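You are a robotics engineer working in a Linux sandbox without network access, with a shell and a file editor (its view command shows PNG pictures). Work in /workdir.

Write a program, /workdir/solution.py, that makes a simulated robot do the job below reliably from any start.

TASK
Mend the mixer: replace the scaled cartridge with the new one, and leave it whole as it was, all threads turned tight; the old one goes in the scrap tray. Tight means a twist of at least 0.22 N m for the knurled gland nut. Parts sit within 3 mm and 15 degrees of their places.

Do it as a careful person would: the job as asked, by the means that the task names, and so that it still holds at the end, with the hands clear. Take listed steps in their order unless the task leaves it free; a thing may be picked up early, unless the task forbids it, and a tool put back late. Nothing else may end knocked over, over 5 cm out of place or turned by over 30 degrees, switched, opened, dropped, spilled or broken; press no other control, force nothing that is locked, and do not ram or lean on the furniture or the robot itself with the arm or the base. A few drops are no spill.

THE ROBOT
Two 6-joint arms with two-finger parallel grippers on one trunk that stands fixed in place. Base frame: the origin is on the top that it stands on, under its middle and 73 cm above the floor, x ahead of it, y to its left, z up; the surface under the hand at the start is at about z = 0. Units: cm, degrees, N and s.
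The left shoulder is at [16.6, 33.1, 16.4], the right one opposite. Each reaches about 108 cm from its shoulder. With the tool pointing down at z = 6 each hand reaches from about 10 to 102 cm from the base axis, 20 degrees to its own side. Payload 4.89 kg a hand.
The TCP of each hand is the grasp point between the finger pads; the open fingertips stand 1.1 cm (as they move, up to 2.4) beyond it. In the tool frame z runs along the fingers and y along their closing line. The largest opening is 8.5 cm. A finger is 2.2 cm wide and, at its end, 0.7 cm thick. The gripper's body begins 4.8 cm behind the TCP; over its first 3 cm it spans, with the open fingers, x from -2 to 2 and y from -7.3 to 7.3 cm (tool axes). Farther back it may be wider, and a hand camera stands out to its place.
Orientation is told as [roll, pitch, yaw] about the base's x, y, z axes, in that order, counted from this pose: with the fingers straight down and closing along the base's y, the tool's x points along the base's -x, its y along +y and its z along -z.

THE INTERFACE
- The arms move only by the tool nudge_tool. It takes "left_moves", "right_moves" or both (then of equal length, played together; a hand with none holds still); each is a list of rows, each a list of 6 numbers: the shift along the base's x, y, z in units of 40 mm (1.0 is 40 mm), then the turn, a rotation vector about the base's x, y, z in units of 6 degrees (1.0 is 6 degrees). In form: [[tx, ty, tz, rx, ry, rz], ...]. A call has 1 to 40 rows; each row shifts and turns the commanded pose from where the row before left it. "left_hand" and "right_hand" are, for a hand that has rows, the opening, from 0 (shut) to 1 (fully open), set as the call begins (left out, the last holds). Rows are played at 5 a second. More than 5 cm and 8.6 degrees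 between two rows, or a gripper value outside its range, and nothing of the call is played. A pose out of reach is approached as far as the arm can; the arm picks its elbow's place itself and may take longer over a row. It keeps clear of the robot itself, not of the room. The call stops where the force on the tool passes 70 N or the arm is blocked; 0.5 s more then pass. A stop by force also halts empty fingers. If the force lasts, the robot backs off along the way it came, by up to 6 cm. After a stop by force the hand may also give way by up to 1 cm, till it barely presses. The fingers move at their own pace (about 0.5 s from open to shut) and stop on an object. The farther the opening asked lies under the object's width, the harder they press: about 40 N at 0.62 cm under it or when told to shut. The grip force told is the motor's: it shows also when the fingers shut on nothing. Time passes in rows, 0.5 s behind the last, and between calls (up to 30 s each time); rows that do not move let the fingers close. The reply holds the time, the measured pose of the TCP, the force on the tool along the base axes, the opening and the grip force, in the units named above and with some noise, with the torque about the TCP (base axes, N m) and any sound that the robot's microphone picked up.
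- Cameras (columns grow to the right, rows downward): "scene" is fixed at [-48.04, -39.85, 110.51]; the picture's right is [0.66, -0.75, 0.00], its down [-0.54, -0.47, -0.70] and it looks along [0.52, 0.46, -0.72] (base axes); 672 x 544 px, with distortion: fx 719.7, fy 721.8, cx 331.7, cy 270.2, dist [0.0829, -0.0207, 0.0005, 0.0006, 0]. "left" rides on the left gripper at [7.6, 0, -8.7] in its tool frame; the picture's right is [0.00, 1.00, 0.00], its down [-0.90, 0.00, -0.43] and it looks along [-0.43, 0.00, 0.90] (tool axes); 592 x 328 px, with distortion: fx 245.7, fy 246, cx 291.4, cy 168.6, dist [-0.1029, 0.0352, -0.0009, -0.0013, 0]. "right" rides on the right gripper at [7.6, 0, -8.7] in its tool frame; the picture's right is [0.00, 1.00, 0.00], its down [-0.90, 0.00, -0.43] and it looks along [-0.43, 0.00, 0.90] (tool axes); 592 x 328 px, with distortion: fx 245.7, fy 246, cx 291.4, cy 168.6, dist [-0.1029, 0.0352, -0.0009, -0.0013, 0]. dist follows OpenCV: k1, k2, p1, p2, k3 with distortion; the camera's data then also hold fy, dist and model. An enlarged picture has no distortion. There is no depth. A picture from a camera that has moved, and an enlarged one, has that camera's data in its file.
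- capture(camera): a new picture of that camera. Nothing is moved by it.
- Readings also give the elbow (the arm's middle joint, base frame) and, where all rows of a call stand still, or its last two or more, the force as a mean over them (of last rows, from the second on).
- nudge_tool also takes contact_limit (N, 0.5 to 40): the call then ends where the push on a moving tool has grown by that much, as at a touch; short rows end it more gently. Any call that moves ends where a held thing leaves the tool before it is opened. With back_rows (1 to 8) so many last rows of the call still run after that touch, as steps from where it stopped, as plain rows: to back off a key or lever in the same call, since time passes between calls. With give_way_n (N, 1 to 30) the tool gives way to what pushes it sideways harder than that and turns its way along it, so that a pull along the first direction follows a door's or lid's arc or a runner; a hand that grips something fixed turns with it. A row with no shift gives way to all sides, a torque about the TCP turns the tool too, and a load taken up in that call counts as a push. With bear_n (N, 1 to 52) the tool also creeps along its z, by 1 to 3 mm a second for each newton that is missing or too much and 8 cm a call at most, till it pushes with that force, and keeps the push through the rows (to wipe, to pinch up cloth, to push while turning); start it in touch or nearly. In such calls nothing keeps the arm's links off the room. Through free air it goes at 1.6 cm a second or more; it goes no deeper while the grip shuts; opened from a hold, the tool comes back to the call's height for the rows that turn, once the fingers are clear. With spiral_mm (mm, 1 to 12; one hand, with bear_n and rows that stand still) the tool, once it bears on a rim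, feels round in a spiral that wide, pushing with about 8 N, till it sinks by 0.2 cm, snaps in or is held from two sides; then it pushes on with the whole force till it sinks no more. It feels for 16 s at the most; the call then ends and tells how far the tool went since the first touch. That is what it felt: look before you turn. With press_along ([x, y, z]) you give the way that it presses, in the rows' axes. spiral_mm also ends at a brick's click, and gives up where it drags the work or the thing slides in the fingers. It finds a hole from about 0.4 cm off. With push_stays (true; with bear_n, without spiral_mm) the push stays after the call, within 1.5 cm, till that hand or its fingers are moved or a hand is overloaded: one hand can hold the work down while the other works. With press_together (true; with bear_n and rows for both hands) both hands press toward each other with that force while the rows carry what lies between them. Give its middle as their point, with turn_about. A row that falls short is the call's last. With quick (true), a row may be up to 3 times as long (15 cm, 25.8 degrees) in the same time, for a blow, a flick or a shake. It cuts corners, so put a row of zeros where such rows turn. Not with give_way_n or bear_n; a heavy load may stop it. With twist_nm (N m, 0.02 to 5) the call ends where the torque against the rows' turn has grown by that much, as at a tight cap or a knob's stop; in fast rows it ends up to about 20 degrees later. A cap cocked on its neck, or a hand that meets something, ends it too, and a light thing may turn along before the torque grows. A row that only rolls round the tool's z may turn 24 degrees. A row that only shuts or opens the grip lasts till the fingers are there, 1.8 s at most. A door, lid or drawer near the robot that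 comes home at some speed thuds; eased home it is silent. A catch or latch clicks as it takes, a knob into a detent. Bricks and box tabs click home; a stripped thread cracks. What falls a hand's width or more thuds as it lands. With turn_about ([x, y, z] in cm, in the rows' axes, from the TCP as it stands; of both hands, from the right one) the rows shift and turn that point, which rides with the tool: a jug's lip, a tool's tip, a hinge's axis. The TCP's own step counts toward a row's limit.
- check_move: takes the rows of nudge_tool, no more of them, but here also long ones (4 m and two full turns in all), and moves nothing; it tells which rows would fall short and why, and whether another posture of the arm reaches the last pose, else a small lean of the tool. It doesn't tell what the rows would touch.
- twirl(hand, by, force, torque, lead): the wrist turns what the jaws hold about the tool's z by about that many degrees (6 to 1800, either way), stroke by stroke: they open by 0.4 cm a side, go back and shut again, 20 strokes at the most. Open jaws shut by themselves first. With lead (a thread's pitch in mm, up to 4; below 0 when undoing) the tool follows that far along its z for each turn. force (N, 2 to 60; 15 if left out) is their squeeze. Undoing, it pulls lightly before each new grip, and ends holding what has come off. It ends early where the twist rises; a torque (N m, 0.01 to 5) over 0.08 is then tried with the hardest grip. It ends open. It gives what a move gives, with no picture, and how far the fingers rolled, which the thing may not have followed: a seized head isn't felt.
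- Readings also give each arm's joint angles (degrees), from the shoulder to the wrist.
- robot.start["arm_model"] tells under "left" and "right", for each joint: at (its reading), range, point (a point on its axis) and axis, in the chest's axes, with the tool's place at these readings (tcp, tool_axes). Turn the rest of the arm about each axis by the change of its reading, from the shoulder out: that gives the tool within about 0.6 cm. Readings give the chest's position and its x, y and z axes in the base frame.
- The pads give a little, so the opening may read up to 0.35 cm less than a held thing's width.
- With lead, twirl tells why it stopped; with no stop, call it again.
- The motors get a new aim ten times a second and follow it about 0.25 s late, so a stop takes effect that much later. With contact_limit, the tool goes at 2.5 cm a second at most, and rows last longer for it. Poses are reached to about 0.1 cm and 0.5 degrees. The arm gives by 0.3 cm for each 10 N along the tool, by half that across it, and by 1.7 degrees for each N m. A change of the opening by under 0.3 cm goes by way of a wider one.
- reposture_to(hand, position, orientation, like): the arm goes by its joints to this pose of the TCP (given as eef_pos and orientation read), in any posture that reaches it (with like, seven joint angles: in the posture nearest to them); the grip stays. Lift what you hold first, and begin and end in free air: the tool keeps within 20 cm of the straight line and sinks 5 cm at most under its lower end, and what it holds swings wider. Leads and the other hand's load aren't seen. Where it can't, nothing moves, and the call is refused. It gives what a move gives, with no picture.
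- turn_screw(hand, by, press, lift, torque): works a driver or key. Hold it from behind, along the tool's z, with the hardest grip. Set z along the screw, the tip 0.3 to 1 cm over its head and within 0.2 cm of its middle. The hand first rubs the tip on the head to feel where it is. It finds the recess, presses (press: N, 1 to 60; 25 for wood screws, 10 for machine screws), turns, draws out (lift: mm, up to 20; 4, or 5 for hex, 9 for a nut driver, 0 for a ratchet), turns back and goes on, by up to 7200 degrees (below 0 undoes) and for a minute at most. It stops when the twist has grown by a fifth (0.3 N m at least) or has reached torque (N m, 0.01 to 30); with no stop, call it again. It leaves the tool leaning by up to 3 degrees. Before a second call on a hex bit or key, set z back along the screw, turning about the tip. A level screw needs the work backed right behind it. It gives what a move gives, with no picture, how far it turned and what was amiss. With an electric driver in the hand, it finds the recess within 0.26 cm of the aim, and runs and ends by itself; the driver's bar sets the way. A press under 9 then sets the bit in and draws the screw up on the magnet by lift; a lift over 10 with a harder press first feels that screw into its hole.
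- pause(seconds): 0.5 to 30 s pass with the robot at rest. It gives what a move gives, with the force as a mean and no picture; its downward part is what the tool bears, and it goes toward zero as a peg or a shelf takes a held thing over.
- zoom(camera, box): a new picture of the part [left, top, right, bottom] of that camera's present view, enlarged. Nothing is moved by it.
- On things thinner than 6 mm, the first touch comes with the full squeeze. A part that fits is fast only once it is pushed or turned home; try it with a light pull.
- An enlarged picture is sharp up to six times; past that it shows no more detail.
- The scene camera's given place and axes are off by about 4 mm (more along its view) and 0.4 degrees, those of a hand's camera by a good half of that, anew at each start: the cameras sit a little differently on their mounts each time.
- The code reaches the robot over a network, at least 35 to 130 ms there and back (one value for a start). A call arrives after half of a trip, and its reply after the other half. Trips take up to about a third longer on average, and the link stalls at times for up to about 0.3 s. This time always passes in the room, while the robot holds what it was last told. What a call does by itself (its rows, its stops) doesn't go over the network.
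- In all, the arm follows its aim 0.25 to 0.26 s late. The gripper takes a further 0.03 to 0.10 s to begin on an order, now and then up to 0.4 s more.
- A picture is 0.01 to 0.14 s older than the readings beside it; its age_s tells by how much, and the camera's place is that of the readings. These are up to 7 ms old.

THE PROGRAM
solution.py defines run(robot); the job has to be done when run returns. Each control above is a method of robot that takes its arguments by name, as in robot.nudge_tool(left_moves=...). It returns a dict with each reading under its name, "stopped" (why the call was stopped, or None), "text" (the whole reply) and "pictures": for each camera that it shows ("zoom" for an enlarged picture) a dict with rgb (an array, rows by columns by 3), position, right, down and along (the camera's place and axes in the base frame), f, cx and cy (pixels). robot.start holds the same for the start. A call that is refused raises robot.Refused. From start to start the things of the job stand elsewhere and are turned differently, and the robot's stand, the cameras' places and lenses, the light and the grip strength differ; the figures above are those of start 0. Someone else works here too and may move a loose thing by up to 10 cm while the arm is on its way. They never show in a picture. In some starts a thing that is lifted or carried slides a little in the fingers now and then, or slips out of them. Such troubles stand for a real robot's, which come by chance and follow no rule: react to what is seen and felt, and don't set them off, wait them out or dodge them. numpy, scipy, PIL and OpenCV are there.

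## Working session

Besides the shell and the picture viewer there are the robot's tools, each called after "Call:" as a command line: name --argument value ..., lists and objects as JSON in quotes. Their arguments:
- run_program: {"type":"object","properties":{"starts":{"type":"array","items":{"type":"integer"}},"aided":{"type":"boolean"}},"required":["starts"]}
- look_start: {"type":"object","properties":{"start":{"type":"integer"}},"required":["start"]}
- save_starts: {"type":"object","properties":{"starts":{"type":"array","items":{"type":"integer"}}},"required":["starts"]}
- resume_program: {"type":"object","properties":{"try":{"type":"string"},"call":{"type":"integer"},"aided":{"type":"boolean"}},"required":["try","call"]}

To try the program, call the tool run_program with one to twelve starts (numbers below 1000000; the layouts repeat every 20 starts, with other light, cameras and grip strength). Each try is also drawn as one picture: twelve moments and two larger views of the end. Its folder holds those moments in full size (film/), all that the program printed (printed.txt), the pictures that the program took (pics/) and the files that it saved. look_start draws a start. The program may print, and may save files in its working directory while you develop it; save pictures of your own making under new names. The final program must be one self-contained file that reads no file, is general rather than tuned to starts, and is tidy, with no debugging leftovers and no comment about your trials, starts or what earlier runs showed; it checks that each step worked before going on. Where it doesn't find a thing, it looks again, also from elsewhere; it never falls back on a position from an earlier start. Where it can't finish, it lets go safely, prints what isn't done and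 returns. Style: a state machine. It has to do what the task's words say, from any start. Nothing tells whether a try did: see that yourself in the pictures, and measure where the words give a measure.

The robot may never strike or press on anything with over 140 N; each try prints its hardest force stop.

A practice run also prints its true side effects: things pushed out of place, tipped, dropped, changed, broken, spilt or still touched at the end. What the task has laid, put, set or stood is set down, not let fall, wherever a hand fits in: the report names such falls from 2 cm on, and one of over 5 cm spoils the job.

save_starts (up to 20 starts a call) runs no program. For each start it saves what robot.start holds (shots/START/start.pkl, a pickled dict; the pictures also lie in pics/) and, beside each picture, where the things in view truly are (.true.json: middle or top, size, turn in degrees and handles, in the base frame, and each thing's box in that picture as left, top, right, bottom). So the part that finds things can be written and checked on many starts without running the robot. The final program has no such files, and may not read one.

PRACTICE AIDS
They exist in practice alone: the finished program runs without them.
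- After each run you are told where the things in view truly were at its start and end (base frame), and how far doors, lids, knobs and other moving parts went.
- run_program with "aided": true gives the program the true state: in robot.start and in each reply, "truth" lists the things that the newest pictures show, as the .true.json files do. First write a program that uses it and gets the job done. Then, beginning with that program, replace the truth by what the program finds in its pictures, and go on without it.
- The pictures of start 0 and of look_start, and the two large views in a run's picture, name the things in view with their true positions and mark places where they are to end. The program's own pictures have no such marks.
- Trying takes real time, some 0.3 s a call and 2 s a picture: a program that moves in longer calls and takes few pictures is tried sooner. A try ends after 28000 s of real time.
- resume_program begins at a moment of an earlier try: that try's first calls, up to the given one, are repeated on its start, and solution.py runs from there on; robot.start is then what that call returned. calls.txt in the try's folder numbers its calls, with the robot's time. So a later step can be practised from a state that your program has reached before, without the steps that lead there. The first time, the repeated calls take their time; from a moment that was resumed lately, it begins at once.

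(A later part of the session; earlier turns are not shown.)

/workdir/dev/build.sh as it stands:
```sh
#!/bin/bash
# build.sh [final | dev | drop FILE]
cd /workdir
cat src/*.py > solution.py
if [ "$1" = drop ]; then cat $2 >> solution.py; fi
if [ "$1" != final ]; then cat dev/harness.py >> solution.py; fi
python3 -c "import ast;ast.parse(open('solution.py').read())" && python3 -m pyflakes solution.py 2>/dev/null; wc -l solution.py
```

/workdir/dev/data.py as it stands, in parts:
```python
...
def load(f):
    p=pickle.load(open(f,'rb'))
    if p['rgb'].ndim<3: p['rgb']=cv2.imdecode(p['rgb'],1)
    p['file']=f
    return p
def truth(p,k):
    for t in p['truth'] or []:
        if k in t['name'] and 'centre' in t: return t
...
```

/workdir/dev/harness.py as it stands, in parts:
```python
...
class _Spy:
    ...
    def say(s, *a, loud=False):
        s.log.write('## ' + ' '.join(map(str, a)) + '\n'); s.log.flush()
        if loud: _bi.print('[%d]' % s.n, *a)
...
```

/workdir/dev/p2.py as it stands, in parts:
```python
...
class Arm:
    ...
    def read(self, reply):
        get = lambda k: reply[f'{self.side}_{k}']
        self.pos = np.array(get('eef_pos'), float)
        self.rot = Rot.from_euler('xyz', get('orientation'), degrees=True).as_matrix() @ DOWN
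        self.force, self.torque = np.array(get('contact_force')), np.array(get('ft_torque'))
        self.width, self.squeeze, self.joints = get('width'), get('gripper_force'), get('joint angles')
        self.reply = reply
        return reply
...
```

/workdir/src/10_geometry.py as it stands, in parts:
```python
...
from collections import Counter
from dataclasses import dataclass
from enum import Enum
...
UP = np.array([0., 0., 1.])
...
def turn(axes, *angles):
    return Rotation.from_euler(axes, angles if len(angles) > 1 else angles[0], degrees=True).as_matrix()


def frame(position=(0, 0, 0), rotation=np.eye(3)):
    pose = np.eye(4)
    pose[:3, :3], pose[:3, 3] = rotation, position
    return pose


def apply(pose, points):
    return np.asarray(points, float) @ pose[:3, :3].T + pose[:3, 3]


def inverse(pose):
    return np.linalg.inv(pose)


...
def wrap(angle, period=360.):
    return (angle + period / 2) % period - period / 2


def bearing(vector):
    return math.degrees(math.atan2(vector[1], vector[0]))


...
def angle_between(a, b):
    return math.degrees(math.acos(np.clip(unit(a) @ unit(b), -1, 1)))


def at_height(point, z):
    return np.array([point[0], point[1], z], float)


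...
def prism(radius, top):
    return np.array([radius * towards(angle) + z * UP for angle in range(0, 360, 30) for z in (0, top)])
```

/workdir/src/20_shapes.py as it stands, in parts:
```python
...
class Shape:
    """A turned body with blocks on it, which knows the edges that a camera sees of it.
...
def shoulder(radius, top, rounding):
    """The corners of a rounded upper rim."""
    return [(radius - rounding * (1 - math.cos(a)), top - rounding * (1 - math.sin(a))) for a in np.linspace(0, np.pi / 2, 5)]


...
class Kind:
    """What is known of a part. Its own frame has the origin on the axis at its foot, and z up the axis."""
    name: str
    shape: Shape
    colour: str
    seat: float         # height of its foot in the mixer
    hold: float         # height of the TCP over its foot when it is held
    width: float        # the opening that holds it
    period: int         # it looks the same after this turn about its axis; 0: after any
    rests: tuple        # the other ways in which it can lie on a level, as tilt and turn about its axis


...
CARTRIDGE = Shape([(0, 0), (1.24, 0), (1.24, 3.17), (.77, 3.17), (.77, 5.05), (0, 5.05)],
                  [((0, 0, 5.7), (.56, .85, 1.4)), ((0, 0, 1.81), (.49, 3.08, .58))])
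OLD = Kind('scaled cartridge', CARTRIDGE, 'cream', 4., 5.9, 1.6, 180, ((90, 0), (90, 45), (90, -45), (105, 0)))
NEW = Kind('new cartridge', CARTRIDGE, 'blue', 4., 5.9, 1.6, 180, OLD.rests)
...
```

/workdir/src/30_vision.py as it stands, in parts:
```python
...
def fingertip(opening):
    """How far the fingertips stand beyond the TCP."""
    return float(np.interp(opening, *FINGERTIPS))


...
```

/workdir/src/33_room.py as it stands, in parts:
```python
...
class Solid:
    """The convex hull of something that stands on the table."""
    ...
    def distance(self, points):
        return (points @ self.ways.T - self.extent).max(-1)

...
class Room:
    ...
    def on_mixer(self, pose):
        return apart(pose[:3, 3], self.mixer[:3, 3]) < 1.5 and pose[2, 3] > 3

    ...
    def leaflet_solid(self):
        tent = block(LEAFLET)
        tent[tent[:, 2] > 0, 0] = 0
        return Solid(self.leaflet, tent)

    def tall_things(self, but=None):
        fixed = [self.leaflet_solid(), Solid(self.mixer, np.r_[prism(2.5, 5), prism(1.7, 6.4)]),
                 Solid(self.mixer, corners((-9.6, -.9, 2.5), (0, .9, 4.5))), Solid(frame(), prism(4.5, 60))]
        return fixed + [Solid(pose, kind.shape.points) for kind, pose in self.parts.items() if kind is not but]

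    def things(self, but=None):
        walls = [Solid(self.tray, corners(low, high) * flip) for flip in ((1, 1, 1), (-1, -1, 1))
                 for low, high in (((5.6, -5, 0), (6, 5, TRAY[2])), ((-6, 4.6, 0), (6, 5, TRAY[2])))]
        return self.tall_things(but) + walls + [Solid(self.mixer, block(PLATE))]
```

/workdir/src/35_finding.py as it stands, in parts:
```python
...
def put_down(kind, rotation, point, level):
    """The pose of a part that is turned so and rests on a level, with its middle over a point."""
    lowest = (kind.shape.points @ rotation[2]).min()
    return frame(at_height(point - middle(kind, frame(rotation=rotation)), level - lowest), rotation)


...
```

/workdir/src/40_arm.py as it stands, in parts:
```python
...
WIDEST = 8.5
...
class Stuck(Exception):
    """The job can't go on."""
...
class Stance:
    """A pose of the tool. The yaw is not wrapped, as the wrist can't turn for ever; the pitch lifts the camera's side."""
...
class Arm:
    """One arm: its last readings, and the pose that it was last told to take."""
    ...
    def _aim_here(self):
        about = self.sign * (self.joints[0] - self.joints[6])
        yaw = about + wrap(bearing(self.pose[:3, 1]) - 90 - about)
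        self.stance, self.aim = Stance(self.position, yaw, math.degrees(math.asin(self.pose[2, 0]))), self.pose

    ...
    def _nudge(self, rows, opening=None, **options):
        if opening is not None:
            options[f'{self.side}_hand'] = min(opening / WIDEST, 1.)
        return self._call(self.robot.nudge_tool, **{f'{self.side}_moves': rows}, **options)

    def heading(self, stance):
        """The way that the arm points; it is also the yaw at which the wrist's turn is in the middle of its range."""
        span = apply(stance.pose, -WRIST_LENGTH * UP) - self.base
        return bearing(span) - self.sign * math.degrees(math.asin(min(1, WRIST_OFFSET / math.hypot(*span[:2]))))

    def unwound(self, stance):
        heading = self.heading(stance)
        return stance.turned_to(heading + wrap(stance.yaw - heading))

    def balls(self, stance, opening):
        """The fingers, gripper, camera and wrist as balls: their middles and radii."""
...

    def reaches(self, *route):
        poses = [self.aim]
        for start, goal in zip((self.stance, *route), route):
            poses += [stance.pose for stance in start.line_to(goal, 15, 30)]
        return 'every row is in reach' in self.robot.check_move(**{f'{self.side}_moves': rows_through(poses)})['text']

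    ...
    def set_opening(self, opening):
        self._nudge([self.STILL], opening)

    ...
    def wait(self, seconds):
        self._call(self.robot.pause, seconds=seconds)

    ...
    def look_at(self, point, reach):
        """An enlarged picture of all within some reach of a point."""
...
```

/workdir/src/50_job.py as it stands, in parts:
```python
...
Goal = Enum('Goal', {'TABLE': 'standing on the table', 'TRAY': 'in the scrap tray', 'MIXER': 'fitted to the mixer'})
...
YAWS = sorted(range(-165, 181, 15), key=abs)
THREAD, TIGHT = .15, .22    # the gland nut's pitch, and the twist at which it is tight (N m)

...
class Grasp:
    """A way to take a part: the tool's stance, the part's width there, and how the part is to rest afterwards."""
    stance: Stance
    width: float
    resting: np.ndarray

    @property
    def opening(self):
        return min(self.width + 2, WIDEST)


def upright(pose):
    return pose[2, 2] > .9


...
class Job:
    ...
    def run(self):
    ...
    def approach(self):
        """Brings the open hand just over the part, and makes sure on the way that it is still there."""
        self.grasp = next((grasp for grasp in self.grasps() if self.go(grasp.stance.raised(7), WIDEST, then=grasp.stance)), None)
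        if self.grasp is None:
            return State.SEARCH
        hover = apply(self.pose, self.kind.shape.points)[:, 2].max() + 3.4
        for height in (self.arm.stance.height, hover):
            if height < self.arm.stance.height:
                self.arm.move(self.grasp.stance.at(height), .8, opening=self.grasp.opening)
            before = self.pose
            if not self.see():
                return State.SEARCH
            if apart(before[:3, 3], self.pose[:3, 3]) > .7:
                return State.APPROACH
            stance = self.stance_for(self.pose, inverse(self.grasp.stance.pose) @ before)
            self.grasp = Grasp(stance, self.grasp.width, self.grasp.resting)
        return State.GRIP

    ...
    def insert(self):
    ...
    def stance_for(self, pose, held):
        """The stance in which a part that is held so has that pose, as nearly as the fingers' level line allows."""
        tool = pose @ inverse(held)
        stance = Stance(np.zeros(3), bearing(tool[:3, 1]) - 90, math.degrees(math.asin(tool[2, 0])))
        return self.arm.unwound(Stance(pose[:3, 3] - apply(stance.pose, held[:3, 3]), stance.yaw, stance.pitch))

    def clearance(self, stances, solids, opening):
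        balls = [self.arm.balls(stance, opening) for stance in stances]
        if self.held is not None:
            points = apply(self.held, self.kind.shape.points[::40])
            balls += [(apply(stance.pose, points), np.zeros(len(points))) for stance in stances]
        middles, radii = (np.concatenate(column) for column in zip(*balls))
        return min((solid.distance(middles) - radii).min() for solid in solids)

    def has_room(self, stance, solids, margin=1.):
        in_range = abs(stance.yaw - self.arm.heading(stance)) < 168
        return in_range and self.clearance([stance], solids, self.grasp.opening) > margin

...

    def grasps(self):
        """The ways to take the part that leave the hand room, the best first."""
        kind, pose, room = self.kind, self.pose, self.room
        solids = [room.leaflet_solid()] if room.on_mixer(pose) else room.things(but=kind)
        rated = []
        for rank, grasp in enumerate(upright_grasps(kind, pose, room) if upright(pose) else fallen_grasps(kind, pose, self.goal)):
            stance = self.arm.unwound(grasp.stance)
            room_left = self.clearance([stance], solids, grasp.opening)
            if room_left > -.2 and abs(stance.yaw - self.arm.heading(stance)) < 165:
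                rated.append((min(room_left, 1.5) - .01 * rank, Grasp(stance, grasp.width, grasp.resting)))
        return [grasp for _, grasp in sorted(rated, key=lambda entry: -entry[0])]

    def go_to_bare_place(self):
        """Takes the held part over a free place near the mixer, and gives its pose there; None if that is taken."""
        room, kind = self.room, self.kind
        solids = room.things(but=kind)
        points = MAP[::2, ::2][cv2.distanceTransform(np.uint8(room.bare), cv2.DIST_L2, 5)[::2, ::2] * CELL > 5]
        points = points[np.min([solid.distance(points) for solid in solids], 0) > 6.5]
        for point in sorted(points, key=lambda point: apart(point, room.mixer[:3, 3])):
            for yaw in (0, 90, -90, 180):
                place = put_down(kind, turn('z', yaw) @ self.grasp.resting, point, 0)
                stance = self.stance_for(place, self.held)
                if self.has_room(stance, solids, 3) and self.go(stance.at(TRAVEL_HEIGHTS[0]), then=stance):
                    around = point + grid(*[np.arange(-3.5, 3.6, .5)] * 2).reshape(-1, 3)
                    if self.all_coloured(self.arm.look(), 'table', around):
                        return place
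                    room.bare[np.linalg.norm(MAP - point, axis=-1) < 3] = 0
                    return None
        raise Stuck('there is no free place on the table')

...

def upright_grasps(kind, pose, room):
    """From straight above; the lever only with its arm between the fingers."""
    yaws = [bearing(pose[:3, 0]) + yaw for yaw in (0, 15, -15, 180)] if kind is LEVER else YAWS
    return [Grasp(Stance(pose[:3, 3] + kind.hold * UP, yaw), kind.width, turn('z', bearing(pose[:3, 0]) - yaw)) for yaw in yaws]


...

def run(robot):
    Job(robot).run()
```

View /workdir/pics/a.png

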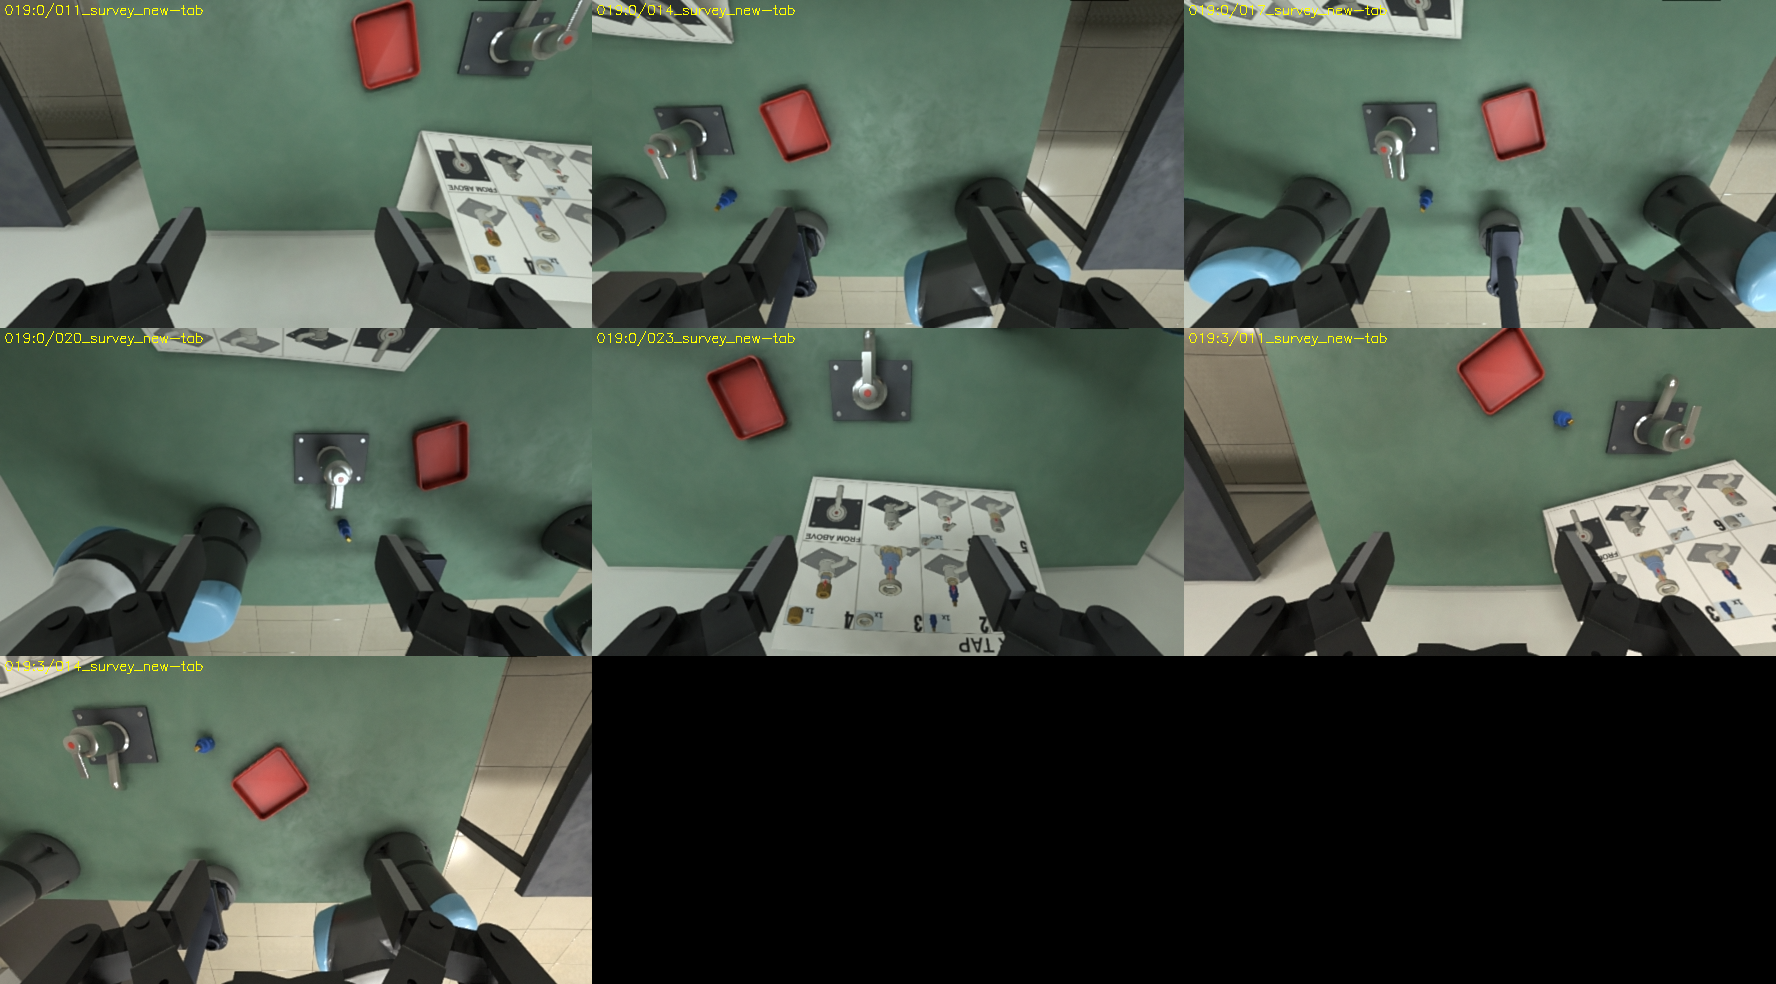

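```bash
cd /workdir; cat > dev/ed.py <<'E'
def sub(f,a,b):
    f='/workdir/src/'+f; s=open(f).read(); assert s.count(a)==1,(f,s.count(a),a); open(f,'w').write(s.replace(a,b))
def between(f,a,b,new):
    f='/workdir/src/'+f; s=open(f).read(); assert s.count(a)==1,(f,s.count(a),a); i=s.index(a); j=s.index(b,i+len(a)) if b else len(s); open(f,'w').write(s[:i]+new+s[j:])
E
python3 - <<'E'
import sys; sys.path.insert(0,'dev')
from ed import *
sub('20_shapes.py',"""    rests: tuple        # the other ways in which it can lie on a level, as tilt and turn about its axis
""","""    rests: tuple = ()   # the other ways in which it can lie on a level, as tilt and turn about its axis
    waist: tuple = ()   # the point between the pads, and the opening, with which it is taken when it lies
""")
between('20_shapes.py',"OLD = Kind(",None,'''OLD = Kind('scaled cartridge', CARTRIDGE, 'cream', 4., 5.9, 1.6, 180, ((90, 0), (90, 45), (90, -45), (105, 0)), ((0, 0, 4.6), 1.6))
NEW = Kind('new cartridge', CARTRIDGE, 'blue', 4., 5.9, 1.6, 180, OLD.rests, OLD.waist)
RING = Kind('pressure ring', Shape([(.85, 0), (1.48, 0), (1.48, .76), (.85, .76)]), 'pale', 7.2, 2.45, 2.9, 0)
NUT = Kind('gland nut', Shape([(1.7, 0), (2.03, 0), (2.03, 2.85), (1.89, 2.99), (.89, 2.99), (.89, 2.72), (1.7, 2.72)]),
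           'brass', 5.4, 3.05, 4.05, 0, ((90, 0), (180, 0)), ((0, 0, 1.7), 4.05))
DOME = Kind('dome', Shape([(2.13, 0), (2.39, 0), *shoulder(2.39, 3.9, .56), (.94, 3.9), (.94, 3.6), (1.7, 3.6), (2.13, 3.1)]),
            'pale', 5., 3.5, 4.7, 0, NUT.rests, ((0, 0, 1.9), 4.7))
LEVER = Kind('lever', Shape([(0, 0), (1.29, 0), *shoulder(1.29, 2.11, .17), (0, 2.11)], [((-3.1, 0, 1.65), (4.1, 1.4, .4))], [(.47, 2.14)]),
             'pale', 9., 2.55, 2.6, 360, ((90, 97), (90, -97), (180, 0)), ((-1.93, 0, 1.55), 6.45))


''')
sub('33_room.py',"Solid(frame(), prism(4.5, 60))]","Solid(frame(), prism(4.5, 12))]")
sub('40_arm.py','''    def reaches(self, *route):''','''    def allows(self, stance):
        """Whether the wrist is within its range there, and the bulk of the hand above the table."""
        middles, radii = self.balls(stance, WIDEST)
        return abs(stance.yaw - self.heading(stance)) < 166 and (middles[:, 2] - radii)[radii > 2].min() > 1

    def reaches(self, *route):''')
sub('50_job.py','''            stance = self.stance_for(self.pose, inverse(self.grasp.stance.pose) @ before)
            self.grasp = Grasp(stance, self.grasp.width, self.grasp.resting)
''','''            self.grasp = min(self.all_grasps(), key=lambda grasp: np.linalg.norm(grasp.stance.pose - self.grasp.stance.pose))
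''')
sub('50_job.py','''        in_range = abs(stance.yaw - self.arm.heading(stance)) < 168
        return in_range and self.clearance''','''        return self.arm.allows(stance) and self.clearance''')
between('50_job.py','    def grasps(self):','    def go_to_bare_place','''    def all_grasps(self):
        kind, pose = self.kind, self.pose
        grasps = upright_grasps(kind, pose) if upright(pose) else fallen_grasps(kind, pose, self.goal is not Goal.TRAY)
        return [replace(grasp, stance=self.arm.unwound(grasp.stance)) for grasp in grasps]

    def grasps(self):
        """The ways to take the part that leave the hand room, the best first."""
        solids = [self.room.leaflet_solid()] if self.room.on_mixer(self.pose) else self.room.things(but=self.kind)
        room = {grasp: self.clearance([grasp.stance], solids, grasp.opening) for grasp in self.all_grasps() if self.arm.allows(grasp.stance)}
        return sorted((grasp for grasp in room if room[grasp] > -.2), key=lambda grasp: grasp.cost - min(room[grasp], 1.5))

''')
sub('10_geometry.py','import dataclass','import dataclass, replace')
sub('50_job.py','''    resting: np.ndarray

''','''    resting: np.ndarray
    cost: float

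''')
sub('50_job.py','''        points = points[np.min([solid.distance(points) for solid in solids], 0) > 6.5]
''','''        points = points[np.min([solid.distance(points) for solid in solids], 0) > 6.5]
        points = points[np.min([np.linalg.norm(points - self.arm.base * (abs(k), k, 0), axis=1) for k in (-1, 0, 1)], 0) > 22]
''')
between('50_job.py','def upright_grasps','def run(robot)','''def upright_grasps(kind, pose):
    """From straight above; the lever only with its arm between the fingers."""
    yaws = [bearing(pose[:3, 0]) + yaw for yaw in (0, 15, -15, 180)] if kind is LEVER else YAWS
    return [Grasp(Stance(pose[:3, 3] + kind.hold * UP, yaw), kind.width, turn('z', bearing(pose[:3, 0]) - yaw), .01 * rank)
            for rank, yaw in enumerate(yaws)]


def fallen_grasps(kind, pose, to_stand):
    """Leaning grasps that stand a part up, or lay it on its side if it is upside down; plain ones that only move it."""
    point, width = kind.waist
    tilt, yaws = angle_between(pose[:3, 2], UP), [bearing(pose[:3, 2]) + 180]
    if tilt > 135:
        point = at_height(point, kind.shape.high[2] / 2)
        tilt, yaws = 90, [bearing(pose[:3, 0]) + yaw for yaw in (90, -90)] if kind is LEVER else YAWS
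    ways = [(yaw + flip, 0, 0, 1.) for yaw in yaws for flip in (0, 180)] + [(yaw, -LEAN, tilt, 0.) for yaw in yaws if to_stand]
    grasps = []
    for rank, (yaw, pitch, swing, cost) in enumerate(ways):
        resting = turn('YZ', swing, -yaw) @ pose[:3, :3]
        depth = min(grip_depth(kind, pose[:3, :3], point, pitch), grip_depth(kind, resting, point, pitch + swing))
        position = apply(Stance(apply(pose, point), yaw, pitch).pose, (depth - fingertip(width)) * UP)
        grasps.append(Grasp(Stance(position, yaw, pitch), width, resting, cost + .001 * rank))
    return grasps


def grip_depth(kind, rotation, point, pitch):
    """How far fingers with that pitch can reach past a point of a resting part and still clear the table."""
    height = apply(put_down(kind, rotation, np.zeros(3), 0), point)[2]
    return min((height - .1 - 1.1 * abs(math.sin(math.radians(pitch)))) / math.cos(math.radians(pitch)), 1.2)


''')
sub('50_job.py','''THREAD, TIGHT''','''LEAN = 30               # how far the hand leans to take a part that it is to stand up
THREAD, TIGHT''')
E
cat > dev/probe.py <<'E'


def _DROP(spy, job, short):
    import builtins
    arm = job.arm
    def probe(way, n, limit, name):
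        out = []; y0 = None
        for i in range(n):
            arm._nudge([[0, 0, 0, 0, 0, way * (.15 if i < 14 else .6) / 6]] + [Arm.STILL] * 4)
            y = spy.last['right_orientation'][2]; y0 = y if y0 is None else y0; T = spy.last['right_ft_torque'][2]
            out.append('%.1f:%.2f' % (wrap(y - y0), T))
            if abs(T) > limit or 'crack' in arm.sounds: break
        arm._aim_here(); spy.say(name, ' '.join(out), arm.sounds, loud=True)
    un, sc = job.unscrew, job.screw
    def unscrew():
        probe(1, 24, 2, 'factory loosen'); return un()
    def screw():
        r = sc(); arm.set_opening(6); arm.set_opening(0)
        if int(abs(spy.start['right_eef_pos'][0]) * 100) % 2: probe(1, 24, 2, 'mine loosen')
        else: probe(-1, 70, 1.5, 'mine tighten')
        raise Stuck('probe over')
    job.unscrew, job.screw = unscrew, screw
E
dev/build.sh drop dev/probe.py
```

```text
1387 solution.py
```

Call:
run_program --starts '[0,7,12,5]' --aided true

```text
start 0: the program ran to its end; ended at 565 s after 384 calls; force stops 0; side effects: none; picture: runs/020_start0/film.png
truly, at the start (base frame, cm): new cartridge middle [9.2, 16.3, 3.2], turned 48.0 degrees; mixer lever middle [22.0, 20.0, 10.0], turned -90.0 degrees; chrome dome middle [24.0, 20.0, 6.9], turned -90.0 degrees; scrap tray top [25.0, -1.6, 0.4], turned 17.0 degrees; scrap tray middle [25.0, -1.6, 1.3], turned 17.0 degrees; mixer leaflet middle [51.1, 28.3, 13.3], turned -95.0 degrees
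truly, at the end (base frame, cm): new cartridge middle [24.0, 20.0, 7.2], turned -91.0 degrees; pressure ring middle [24.1, 20.0, 7.6], turned -90.0 degrees; mixer lever middle [25.1, 34.0, 1.1], turned -89.0 degrees; knurled gland nut middle [24.0, 20.0, 6.9], turned -128.0 degrees; chrome dome middle [31.0, 41.0, 1.9], turned 0.0 degrees; scaled cartridge middle [25.0, -1.5, 3.6], turned -90.0 degrees; scrap tray top [25.0, -1.6, 0.4], turned 17.0 degrees; mixer leaflet middle [51.1, 28.3, 13.3], turned -95.0 degrees; scrap tray middle [25.0, -1.6, 1.3], turned 17.0 degrees
[125] factory loosen 0.0:-0.04 0.0:-0.08 0.3:-0.02 0.4:0.06 0.5:0.04 0.8:-0.08 0.9:-0.13 0.9:-0.07 1.2:-0.02 1.3:-0.06 1.3:-0.08 1.6:-0.07 1.7:-0.12 1.7:0.02 2.7:-0.08 3.1:-0.15 3.5:-0.14 4.6:-0.06 5.0:0.04 5.5:0.10 6.2:-0.12 6.7:-0.17 7.4:-0.07 7.9:0.04 ['pop']
[382] mine tighten 0.0:-0.05 -0.2:0.34 -0.3:-0.07 -0.5:-0.02 -0.6:0.07 -0.6:0.22 -0.8:0.25 -0.9:-0.06 -1.1:-0.02 -1.3:-0.01 -1.3:0.14 -1.5:0.44 -1.7:0.06 -1.8:0.18 -2.3:0.16 -2.7:0.49 -3.2:0.46 -3.7:0.46 -4.5:0.52 -5.0:0.26 -5.7:0.32 -6.3:0.56 -6.8:0.41 -7.9:0.40 -8.4:0.19 -9.0:0.26 -9.5:0.17 -10.1:0.16 -10.7:0.24 -11.3:0.25 -11.9:0.21 -12.6:0.16 -13.3:0.38 -14.0:0.13 -14.4:0.16 -15.1:0.06 -15.6:0.18 -16.3:0.27 -17.0:0.16 -17.7:0.06 -18.1:0.16 -18.7:0.24 -19.6:0.02 -20.1:0.12 -20.8:-0.02 -21.3:-0.14 -22.0:0.05 -22.6:0.06 -23.4:0.01 -23.8:-0.13 -24.3:0.01 -24.7:0.23 -25.2:0.22 -25.8:0.09 -26.5:0.49 -27.1:0.52 -27.6:0.38 -28.0:0.15 -28.5:0.58 -29.1:0.38 -29.6:0.43 -30.3:0.51 -30.7:0.47 -31.6:0.52 -32.0:0.32 -33.1:0.31 -33.5:0.32 -33.9:0.42 -34.4:0.41 -35.0:0.43 ['pop']
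[384] Gave up: probe over.
[384] Not done: gland nut fitted to the mixer; dome fitted to the mixer; lever fitted to the mixer.
[384] t 565.5 real 981 extra:

start 7: the program ran to its end; ended at 476 s after 334 calls; force stops 0; side effects: none; picture: runs/020_start7/film.png
truly, at the start (base frame, cm): new cartridge middle [28.5, 32.5, 3.2], turned -173.0 degrees; mixer lever middle [32.0, 20.0, 10.0], turned -90.0 degrees; chrome dome middle [34.0, 20.0, 6.9], turned -90.0 degrees; scrap tray top [31.5, -2.2, 0.4], turned -70.0 degrees; mixer leaflet middle [57.2, 14.3, 13.3], turned -85.0 degrees; scrap tray middle [31.5, -2.2, 1.3], turned -70.0 degrees
truly, at the end (base frame, cm): new cartridge middle [34.0, 20.0, 7.2], turned 90.0 degrees; pressure ring middle [34.0, 19.9, 7.6], turned -89.0 degrees; mixer lever middle [22.0, 10.1, 1.1], turned 0.0 degrees; knurled gland nut middle [34.0, 20.0, 6.9], turned -99.0 degrees; chrome dome middle [37.0, 34.0, 1.9], turned -90.0 degrees; scrap tray top [31.5, -2.2, 0.4], turned -70.0 degrees; mixer leaflet middle [57.2, 14.3, 13.3], turned -85.0 degrees; scrap tray middle [31.5, -2.2, 1.3], turned -70.0 degrees
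[122] factory loosen 0.0:0.13 0.3:-0.10 0.4:-0.06 0.5:-0.01 0.8:-0.07 0.9:0.02 0.9:-0.09 1.3:-0.17 1.4:0.02 1.4:-0.14 1.4:0.06 1.8:-0.04 1.9:-0.10 1.9:0.04 2.8:-0.13 3.2:-0.09 3.8:-0.19 4.6:-0.13 5.1:-0.13 5.5:-0.09 6.3:0.04 6.8:0.08 7.5:-0.12 8.1:0.12 ['pop']
[332] mine loosen 0.0:-0.28 0.3:-0.33 0.3:-0.23 0.4:-0.21 0.7:-0.30 0.8:-0.27 0.8:-0.29 1.2:-0.30 1.2:-0.28 1.2:-0.25 1.6:-0.25 1.7:-0.28 1.7:-0.25 2.1:-0.30 2.6:-0.27 3.2:-0.19 3.8:-0.23 4.5:-0.20 5.2:-0.16 5.6:-0.19 6.2:-0.01 6.9:0.18 7.4:0.19 8.0:0.16 ['pop']
[334] Gave up: probe over.
[334] Not done: gland nut fitted to the mixer; dome fitted to the mixer; lever fitted to the mixer.
[334] t 476.4 real 801 extra:

start 12: the program ran to its end; ended at 570 s after 379 calls; force stops 0; side effects: none; picture: runs/020_start12/film.png
truly, at the start (base frame, cm): new cartridge middle [44.9, 18.1, 3.2], turned 87.0 degrees; mixer lever middle [32.0, 15.0, 10.0], turned -90.0 degrees; chrome dome middle [34.0, 15.0, 6.9], turned -90.0 degrees; mixer leaflet middle [59.2, 22.1, 13.3], turned -93.0 degrees; scrap tray middle [32.2, -14.1, 1.3], turned -79.0 degrees
truly, at the end (base frame, cm): new cartridge middle [34.0, 15.0, 7.2], turned -91.0 degrees; pressure ring middle [34.0, 15.0, 7.6], turned -91.0 degrees; mixer lever middle [22.1, 20.0, 1.1], turned 0.0 degrees; knurled gland nut middle [34.0, 15.0, 6.9], turned -116.0 degrees; chrome dome middle [34.1, 1.0, 1.9], turned -90.0 degrees; scaled cartridge middle [32.5, -13.9, 3.6], turned -84.0 degrees; scrap tray top [32.2, -14.1, 0.4], turned -79.0 degrees; mixer leaflet middle [59.2, 22.1, 13.3], turned -93.0 degrees; scrap tray middle [32.2, -14.1, 1.3], turned -79.0 degrees
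[122] factory loosen 0.0:-0.16 0.0:-0.18 0.4:0.13 0.5:0.11 0.5:-0.13 0.5:0.03 0.9:0.12 1.0:-0.19 1.0:0.04 1.4:0.16 1.5:0.18 1.5:0.04 1.9:-0.21 2.0:-0.13 2.5:-0.04 2.9:-0.03 3.7:0.16 4.2:0.18 4.8:-0.09 5.5:-0.16 6.0:-0.06 6.6:0.10 7.3:-0.14 7.8:-0.12 ['pop']
[377] mine tighten 0.0:-0.16 -0.3:0.25 -0.5:0.12 -0.5:-0.31 -0.5:-0.39 -0.9:-0.15 -1.0:0.09 -1.1:0.25 -1.3:-0.08 -1.5:0.25 -1.5:-0.18 -1.5:0.39 -1.8:-0.24 -1.9:0.06 -2.3:0.49 -3.1:0.41 -3.4:0.53 -4.1:0.17 -4.8:0.50 -5.4:0.28 -6.0:0.38 -6.5:0.68 -7.0:0.18 -7.5:0.59 -8.0:0.15 -8.5:0.33 -9.3:0.63 -9.8:0.18 -10.3:0.38 -10.9:0.39 -11.6:0.24 -12.2:0.15 -12.9:0.48 -13.5:0.21 -14.2:0.42 -14.8:0.37 -15.3:0.36 -16.0:0.18 -16.6:0.07 -17.4:0.42 -18.0:0.19 -18.7:0.36 -19.1:0.17 -19.7:0.10 -20.5:0.31 -20.9:0.09 -21.7:0.00 -22.2:0.05 -22.7:0.07 -23.5:0.18 -24.0:0.08 -24.8:0.10 -25.4:0.18 -26.0:-0.08 -26.5:0.04 -26.9:-0.06 -27.7:0.25 -28.4:0.14 -28.8:0.20 -29.4:-0.02 -30.0:0.45 -30.5:0.18 -31.1:0.04 -31.7:0.32 -32.3:0.15 -32.8:0.40 -33.4:0.45 -34.0:0.25 -34.5:0.37 -35.1:0.40 ['pop']
[379] Gave up: probe over.
[379] Not done: gland nut fitted to the mixer; dome fitted to the mixer; lever fitted to the mixer.
[379] t 569.8 real 986 extra:

start 5: the program ran to its end; ended at 579 s after 379 calls; force stops 0; side effects: none; picture: runs/020_start5/film.png
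truly, at the start (base frame, cm): new cartridge middle [22.0, -6.4, 3.2], turned -164.0 degrees; mixer lever middle [32.0, 5.0, 10.0], turned -90.0 degrees; chrome dome middle [34.0, 5.0, 6.9], turned -90.0 degrees; scrap tray top [35.9, -16.3, 0.4], turned 29.0 degrees; mixer leaflet middle [60.2, 4.6, 13.3], turned -86.0 degrees; scrap tray middle [35.9, -16.3, 1.3], turned 29.0 degrees
truly, at the end (base frame, cm): new cartridge middle [34.0, 5.0, 7.2], turned 89.0 degrees; pressure ring middle [34.0, 5.0, 7.6], turned -90.0 degrees; mixer lever middle [22.0, 10.1, 1.1], turned 0.0 degrees; knurled gland nut middle [34.0, 5.0, 6.9], turned -110.0 degrees; chrome dome middle [34.0, 18.9, 1.9], turned -90.0 degrees; scaled cartridge middle [36.0, -16.1, 3.6], turned -88.0 degrees; scrap tray top [35.9, -16.3, 0.4], turned 29.0 degrees; mixer leaflet middle [60.2, 4.6, 13.3], turned -86.0 degrees; scrap tray middle [35.9, -16.3, 1.3], turned 29.0 degrees
[122] factory loosen 0.0:0.06 0.3:0.22 0.2:0.03 0.2:-0.05 0.5:-0.07 0.7:0.07 1.0:-0.02 1.1:-0.24 1.1:-0.03 1.4:-0.04 1.5:0.02 1.5:-0.01 1.9:-0.14 1.9:-0.11 2.5:-0.14 3.0:-0.10 3.7:-0.03 4.2:0.06 5.0:-0.06 5.4:-0.18 6.1:0.11 6.7:-0.08 7.3:0.06 8.0:-0.17 ['pop']
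[377] mine tighten 0.0:-0.25 0.0:-0.45 -0.2:0.06 -0.4:0.41 -0.4:0.48 -0.6:0.17 -0.8:0.34 -0.8:-0.04 -1.0:0.26 -1.1:0.18 -1.2:-0.15 -1.4:0.47 -1.5:-0.07 -1.7:0.16 -2.2:0.51 -2.8:0.11 -3.4:0.53 -4.0:0.20 -4.6:0.17 -5.3:0.02 -5.8:0.09 -6.4:0.22 -7.2:0.31 -7.4:-0.01 -8.1:0.25 -8.8:0.34 -9.4:0.04 -10.0:0.16 -10.6:0.21 -11.1:0.33 -11.8:0.40 -12.5:0.34 -12.8:0.26 -13.5:0.28 -14.0:0.29 -14.6:0.31 -15.4:0.04 -16.2:0.15 -16.6:0.26 -17.4:0.04 -18.0:-0.08 -18.5:0.23 -19.1:0.16 -19.7:0.17 -20.4:0.11 -21.1:-0.02 -21.9:-0.33 -22.5:-0.15 -23.0:0.04 -23.4:0.48 -23.8:0.09 -24.4:0.00 -24.9:0.25 -25.5:0.06 -26.0:0.07 -26.6:0.12 -27.1:0.10 -27.6:0.44 -28.4:0.42 -28.9:0.27 -29.5:0.22 -30.2:0.49 -30.7:0.19 -31.2:0.18 -31.8:0.56 -32.5:0.26 -33.1:0.15 -33.9:0.21 -34.5:0.16 -35.2:0.19 ['pop']
[379] Gave up: probe over.
[379] Not done: gland nut fitted to the mixer; dome fitted to the mixer; lever fitted to the mixer.
[379] t 578.7 real 1004 extra:
```

```bash
cd /workdir; python3 - <<'E'
import sys; sys.path.insert(0,'dev')
from data import *
for r in sorted(glob.glob('runs/0[12]*')):
    o=[]
    for pat in ['*on_nut*','*approach_nut-tab*','*back_nut*','*check_nut-mix*']:
        for f in sorted(glob.glob(r+'/'+pat))[:1]:
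            t=truth(load(f),'nut'); o.append((t['yaw'],t['centre'][2]) if t else None)
    print(r[5:],o,end='; ')
E
cat > dev/probe.py <<'E'


def _DROP(spy, job, short):
    arm = job.arm
    def nut():
        arm.look_at(arm.position, 4); return [t['yaw'] for n, t in spy.truth.items() if 'nut' in n][0]
    def probe(step, n, name):
        out = []; y0 = spy.last['right_orientation'][2]
        for i in range(n):
            arm._nudge([[0, 0, 0, 0, 0, step / 6]]); T = [spy.last['right_ft_torque'][2]]
            for k in range(3): arm.wait(.5); T.append(spy.last['right_ft_torque'][2])
            y = spy.last['right_orientation'][2]
            out.append('%.1f/%d:%.2f~%.2f' % (wrap(y - y0), nut(), np.mean(T), np.std(T)))
            if 'crack' in arm.sounds: break
        arm._aim_here(); spy.say(name, ' '.join(out), arm.sounds, arm.opening, arm.squeeze, loud=True)
    def unscrew():
        spy.say('gripped', nut(), loud=True)
        probe(1, 8, 'loosen'); probe(4, 8, 'loosen'); probe(-4, 8, 'tighten'); probe(-2, 30, 'tighten'); probe(2, 20, 'loosen')
        raise Stuck('probe over')
    job.unscrew = unscrew
E
dev/build.sh drop dev/probe.py
```

```text
010_start1 []; 011_start1 []; 012_start1 []; 013_start1 []; 014_start1 []; 015_start2 [(-90.0, 6.9)]; 016_start0 [(-90.0, 6.9), (-66.0, 6.9)]; 016_start10 [(-90.0, 6.9), (-65.0, 6.9)]; 016_start2 [(-90.0, 6.9), (-60.0, 6.9)]; 017_start11 [(-90.0, 6.9), (-51.0, 6.9)]; 017_start12 [(-90.0, 6.9), (-61.0, 6.9)]; 017_start13 [(-90.0, 6.9), (-54.0, 6.9)]; 017_start14 [(-90.0, 6.9), (-54.0, 6.9)]; 017_start15 [(-90.0, 6.9), (-58.0, 6.9)]; 017_start3 [(-90.0, 6.9), (-57.0, 6.9)]; 017_start4 [(-90.0, 6.9)]; 017_start5 [(-90.0, 6.9), (-49.0, 6.9)]; 017_start6 [(-90.0, 6.9), (-60.0, 6.9)]; 017_start7 [(-90.0, 6.9)]; 017_start8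 [(-90.0, 6.9), (-62.0, 6.9)]; 017_start9 [(-90.0, 6.9), (-52.0, 6.9)]; 018_start16 []; 018_start17 []; 018_start18 []; 018_start19 []; 018_start21 []; 018_start23 []; 018_start25 []; 018_start29 []; 018_start30 []; 018_start34 []; 019_start0 [(-90.0, 6.9)]; 019_start11 [(-90.0, 6.9), (-109.0, 6.9)]; 019_start3 [(-90.0, 6.9), (-114.0, 6.9)]; 019_start7 [(-90.0, 6.9)]; 020_start0 [(-90.0, 6.9)]; 020_start12 [(-90.0, 6.9)]; 020_start5 [(-90.0, 6.9)]; 020_start7 [(-90.0, 6.9)]; 1385 solution.py
```

Call:
run_program --starts '[3,11]' --aided true

```text
start 3: the program ran to its end; ended at 453 s after 471 calls; force stops 0; side effects: none; picture: runs/021_start3/film.png
truly, at the start (base frame, cm): mixer lever middle [32.0, 15.0, 10.0], turned -90.0 degrees; chrome dome middle [34.0, 15.0, 6.9], turned -90.0 degrees; scrap tray top [24.5, -13.9, 0.4], turned -55.0 degrees; mixer leaflet middle [55.2, 19.3, 13.3], turned -74.0 degrees; scrap tray middle [24.5, -13.9, 1.3], turned -55.0 degrees
truly, at the end (base frame, cm): new cartridge middle [32.2, -2.4, 3.2], turned 123.0 degrees; pressure ring middle [34.0, 15.0, 7.6], turned -90.0 degrees; mixer lever middle [22.1, 20.1, 1.1], turned 0.0 degrees; knurled gland nut middle [34.0, 15.0, 6.9], turned -80.0 degrees; chrome dome middle [34.1, 28.9, 1.9], turned -90.0 degrees; scaled cartridge middle [34.0, 15.0, 7.2], turned -90.0 degrees; scrap tray top [24.5, -13.9, 0.4], turned -55.0 degrees; mixer leaflet middle [55.2, 19.3, 13.3], turned -74.0 degrees; scrap tray middle [24.5, -13.9, 1.3], turned -55.0 degrees
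[99] gripped -90.0
[139] loosen 1.0/-89:-0.05~0.07 2.0/-88:-0.02~0.07 3.0/-87:-0.06~0.08 4.0/-86:0.02~0.11 5.1/-85:-0.01~0.11 6.1/-84:-0.04~0.10 7.1/-83:-0.03~0.09 8.1/-82:-0.09~0.04 ['pop'] 4.02 32.2
[179] loosen 4.0/-78:-0.02~0.04 7.9/-74:-0.01~0.04 11.9/-70:-0.02~0.01 15.8/-67:-0.01~0.05 19.8/-62:0.00~0.03 23.9/-58:-0.02~0.02 27.7/-54:-0.06~0.03 31.9/-50:-0.01~0.04 ['pop'] 4.02 33.1
[219] tighten -4.0/-54:0.00~0.03 -7.8/-58:-0.02~0.03 -11.9/-62:-0.03~0.04 -15.7/-66:0.01~0.02 -19.6/-70:0.01~0.02 -23.7/-74:0.00~0.02 -27.7/-78:-0.00~0.02 -31.7/-82:0.08~0.05 ['pop'] 4.02 32.6
[369] tighten -2.1/-84:0.07~0.03 -4.0/-86:0.05~0.05 -6.1/-88:0.05~0.10 -8.1/-89:0.14~0.10 -10.0/-91:0.15~0.04 -12.0/-93:0.18~0.10 -13.8/-94:0.19~0.11 -15.9/-96:0.27~0.13 -17.9/-98:0.30~0.09 -19.8/-99:0.32~0.11 -21.8/-99:0.31~0.11 -23.8/-100:0.29~0.11 -25.8/-100:0.26~0.11 -28.1/-100:0.21~0.10 -30.3/-100:0.18~0.10 -32.1/-100:0.14~0.07 -34.3/-100:0.06~0.12 -36.5/-100:-0.00~0.09 -38.2/-100:-0.05~0.11 -40.4/-100:0.06~0.09 -42.0/-100:0.20~0.17 -43.8/-101:0.34~0.09 -45.7/-101:0.37~0.12 -47.9/-101:0.29~0.12 -49.9/-101:0.28~0.09 -51.8/-102:0.23~0.11 -54.1/-102:0.17~0.12 -56.2/-102:0.06~0.11 -58.2/-102:0.10~0.10 -60.2/-102:0.11~0.12 ['pop'] 4.06 33.1
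[469] loosen 1.8/-102:-0.20~0.06 3.6/-101:-0.22~0.08 5.7/-101:-0.20~0.09 7.6/-101:-0.14~0.09 9.9/-101:-0.12~0.09 11.9/-101:-0.13~0.08 14.2/-100:-0.06~0.13 16.1/-100:0.05~0.07 18.0/-100:-0.16~0.11 19.7/-100:-0.28~0.14 21.5/-99:-0.33~0.17 23.8/-97:-0.26~0.16 25.6/-95:-0.22~0.11 27.8/-93:-0.19~0.06 29.6/-91:-0.17~0.08 31.8/-89:-0.13~0.05 33.7/-87:-0.13~0.07 35.7/-85:-0.12~0.06 37.9/-82:-0.03~0.04 39.9/-80:-0.04~0.06 ['pop'] 4.03 32.6
[471] Gave up: probe over.
[471] Not done: gland nut standing on the table; pressure ring standing on the table; scaled cartridge in the scrap tray; new cartridge fitted to the mixer; pressure ring fitted to the mixer; gland nut fitted to the mixer; dome fitted to the mixer; lever fitted to the mixer.
[471] t 452.6 real 998 extra:

start 11: the program ran to its end; ended at 423 s after 474 calls; force stops 0; side effects: none; picture: runs/021_start11/film.png
truly, at the start (base frame, cm): new cartridge middle [20.2, 1.1, 3.2], turned 40.0 degrees; mixer lever middle [32.0, 5.0, 10.0], turned -90.0 degrees; chrome dome middle [34.0, 5.0, 6.9], turned -90.0 degrees; scrap tray top [33.5, -22.1, 0.4], turned -170.0 degrees; mixer leaflet middle [54.7, 9.6, 13.3], turned -94.0 degrees; scrap tray middle [33.5, -22.1, 1.3], turned -170.0 degrees
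truly, at the end (base frame, cm): new cartridge middle [20.2, 1.1, 3.2], turned 40.0 degrees; pressure ring middle [34.0, 5.0, 7.6], turned -90.0 degrees; mixer lever middle [22.0, 10.2, 1.1], turned 0.0 degrees; knurled gland nut middle [34.0, 5.0, 6.9], turned -80.0 degrees; chrome dome middle [33.9, -9.0, 1.9], turned -90.0 degrees; scaled cartridge middle [34.0, 5.0, 7.2], turned -90.0 degrees; scrap tray top [33.5, -22.1, 0.4], turned -170.0 degrees; mixer leaflet middle [54.7, 9.6, 13.3], turned -94.0 degrees; scrap tray middle [33.5, -22.1, 1.3], turned -170.0 degrees
[102] gripped -90.0
[142] loosen 1.1/-89:-0.13~0.10 2.0/-88:-0.10~0.06 3.1/-87:-0.12~0.10 4.2/-86:-0.12~0.06 5.1/-85:-0.08~0.09 6.0/-84:-0.08~0.04 6.9/-84:-0.05~0.03 8.2/-82:-0.06~0.05 ['pop'] 4.02 29.6
[182] loosen 3.8/-78:-0.04~0.01 8.1/-74:-0.01~0.04 11.9/-70:0.01~0.05 16.2/-66:-0.03~0.03 20.0/-62:0.00~0.02 24.1/-58:-0.03~0.02 28.2/-54:0.02~0.01 32.0/-50:0.01~0.03 ['pop'] 4.02 29.8
[222] tighten -3.8/-54:0.01~0.02 -7.9/-58:0.02~0.04 -12.0/-62:0.01~0.03 -15.8/-66:-0.01~0.02 -20.0/-70:0.01~0.04 -23.8/-74:0.02~0.04 -27.6/-78:0.00~0.04 -31.6/-81:0.02~0.04 ['pop'] 4.02 29.6
[372] tighten -2.2/-84:0.03~0.11 -4.1/-85:0.07~0.06 -6.2/-87:0.05~0.12 -8.2/-89:-0.01~0.17 -10.2/-91:0.23~0.05 -12.1/-93:0.21~0.18 -14.0/-94:0.26~0.13 -16.1/-96:0.14~0.11 -17.9/-98:0.36~0.16 -19.9/-99:0.42~0.14 -21.9/-99:0.32~0.10 -23.9/-100:0.29~0.09 -25.9/-100:0.21~0.11 -28.0/-100:0.14~0.03 -30.1/-100:0.20~0.10 -32.1/-100:0.15~0.09 -34.3/-100:0.07~0.14 -36.5/-100:-0.00~0.09 -38.5/-100:0.01~0.13 -40.3/-100:0.05~0.13 -42.1/-100:0.20~0.14 -43.7/-101:0.32~0.10 -45.8/-101:0.33~0.10 -48.0/-101:0.31~0.08 -49.9/-101:0.24~0.06 -52.2/-102:0.20~0.10 -54.3/-102:0.16~0.11 -56.3/-102:0.14~0.09 -58.3/-102:0.09~0.07 -60.2/-102:0.12~0.10 ['pop']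 4.08 29.4
[472] loosen 1.7/-101:-0.26~0.12 3.5/-101:-0.21~0.11 5.8/-101:-0.14~0.06 7.7/-101:-0.19~0.11 9.6/-100:-0.15~0.07 11.6/-100:-0.10~0.07 13.8/-100:-0.00~0.09 16.0/-100:0.04~0.05 17.7/-100:-0.11~0.08 19.6/-100:-0.26~0.14 21.5/-99:-0.35~0.17 23.6/-97:-0.30~0.13 25.7/-95:-0.25~0.14 27.4/-93:-0.19~0.07 29.5/-91:-0.11~0.06 31.6/-89:-0.15~0.05 33.8/-87:-0.12~0.08 35.9/-84:-0.11~0.04 37.9/-82:0.00~0.07 39.8/-80:-0.06~0.01 ['pop'] 4.03 29.8
[474] Gave up: probe over.
[474] Not done: gland nut standing on the table; pressure ring standing on the table; scaled cartridge in the scrap tray; new cartridge fitted to the mixer; pressure ring fitted to the mixer; gland nut fitted to the mixer; dome fitted to the mixer; lever fitted to the mixer.
[474] t 423.4 real 906 extra:
```

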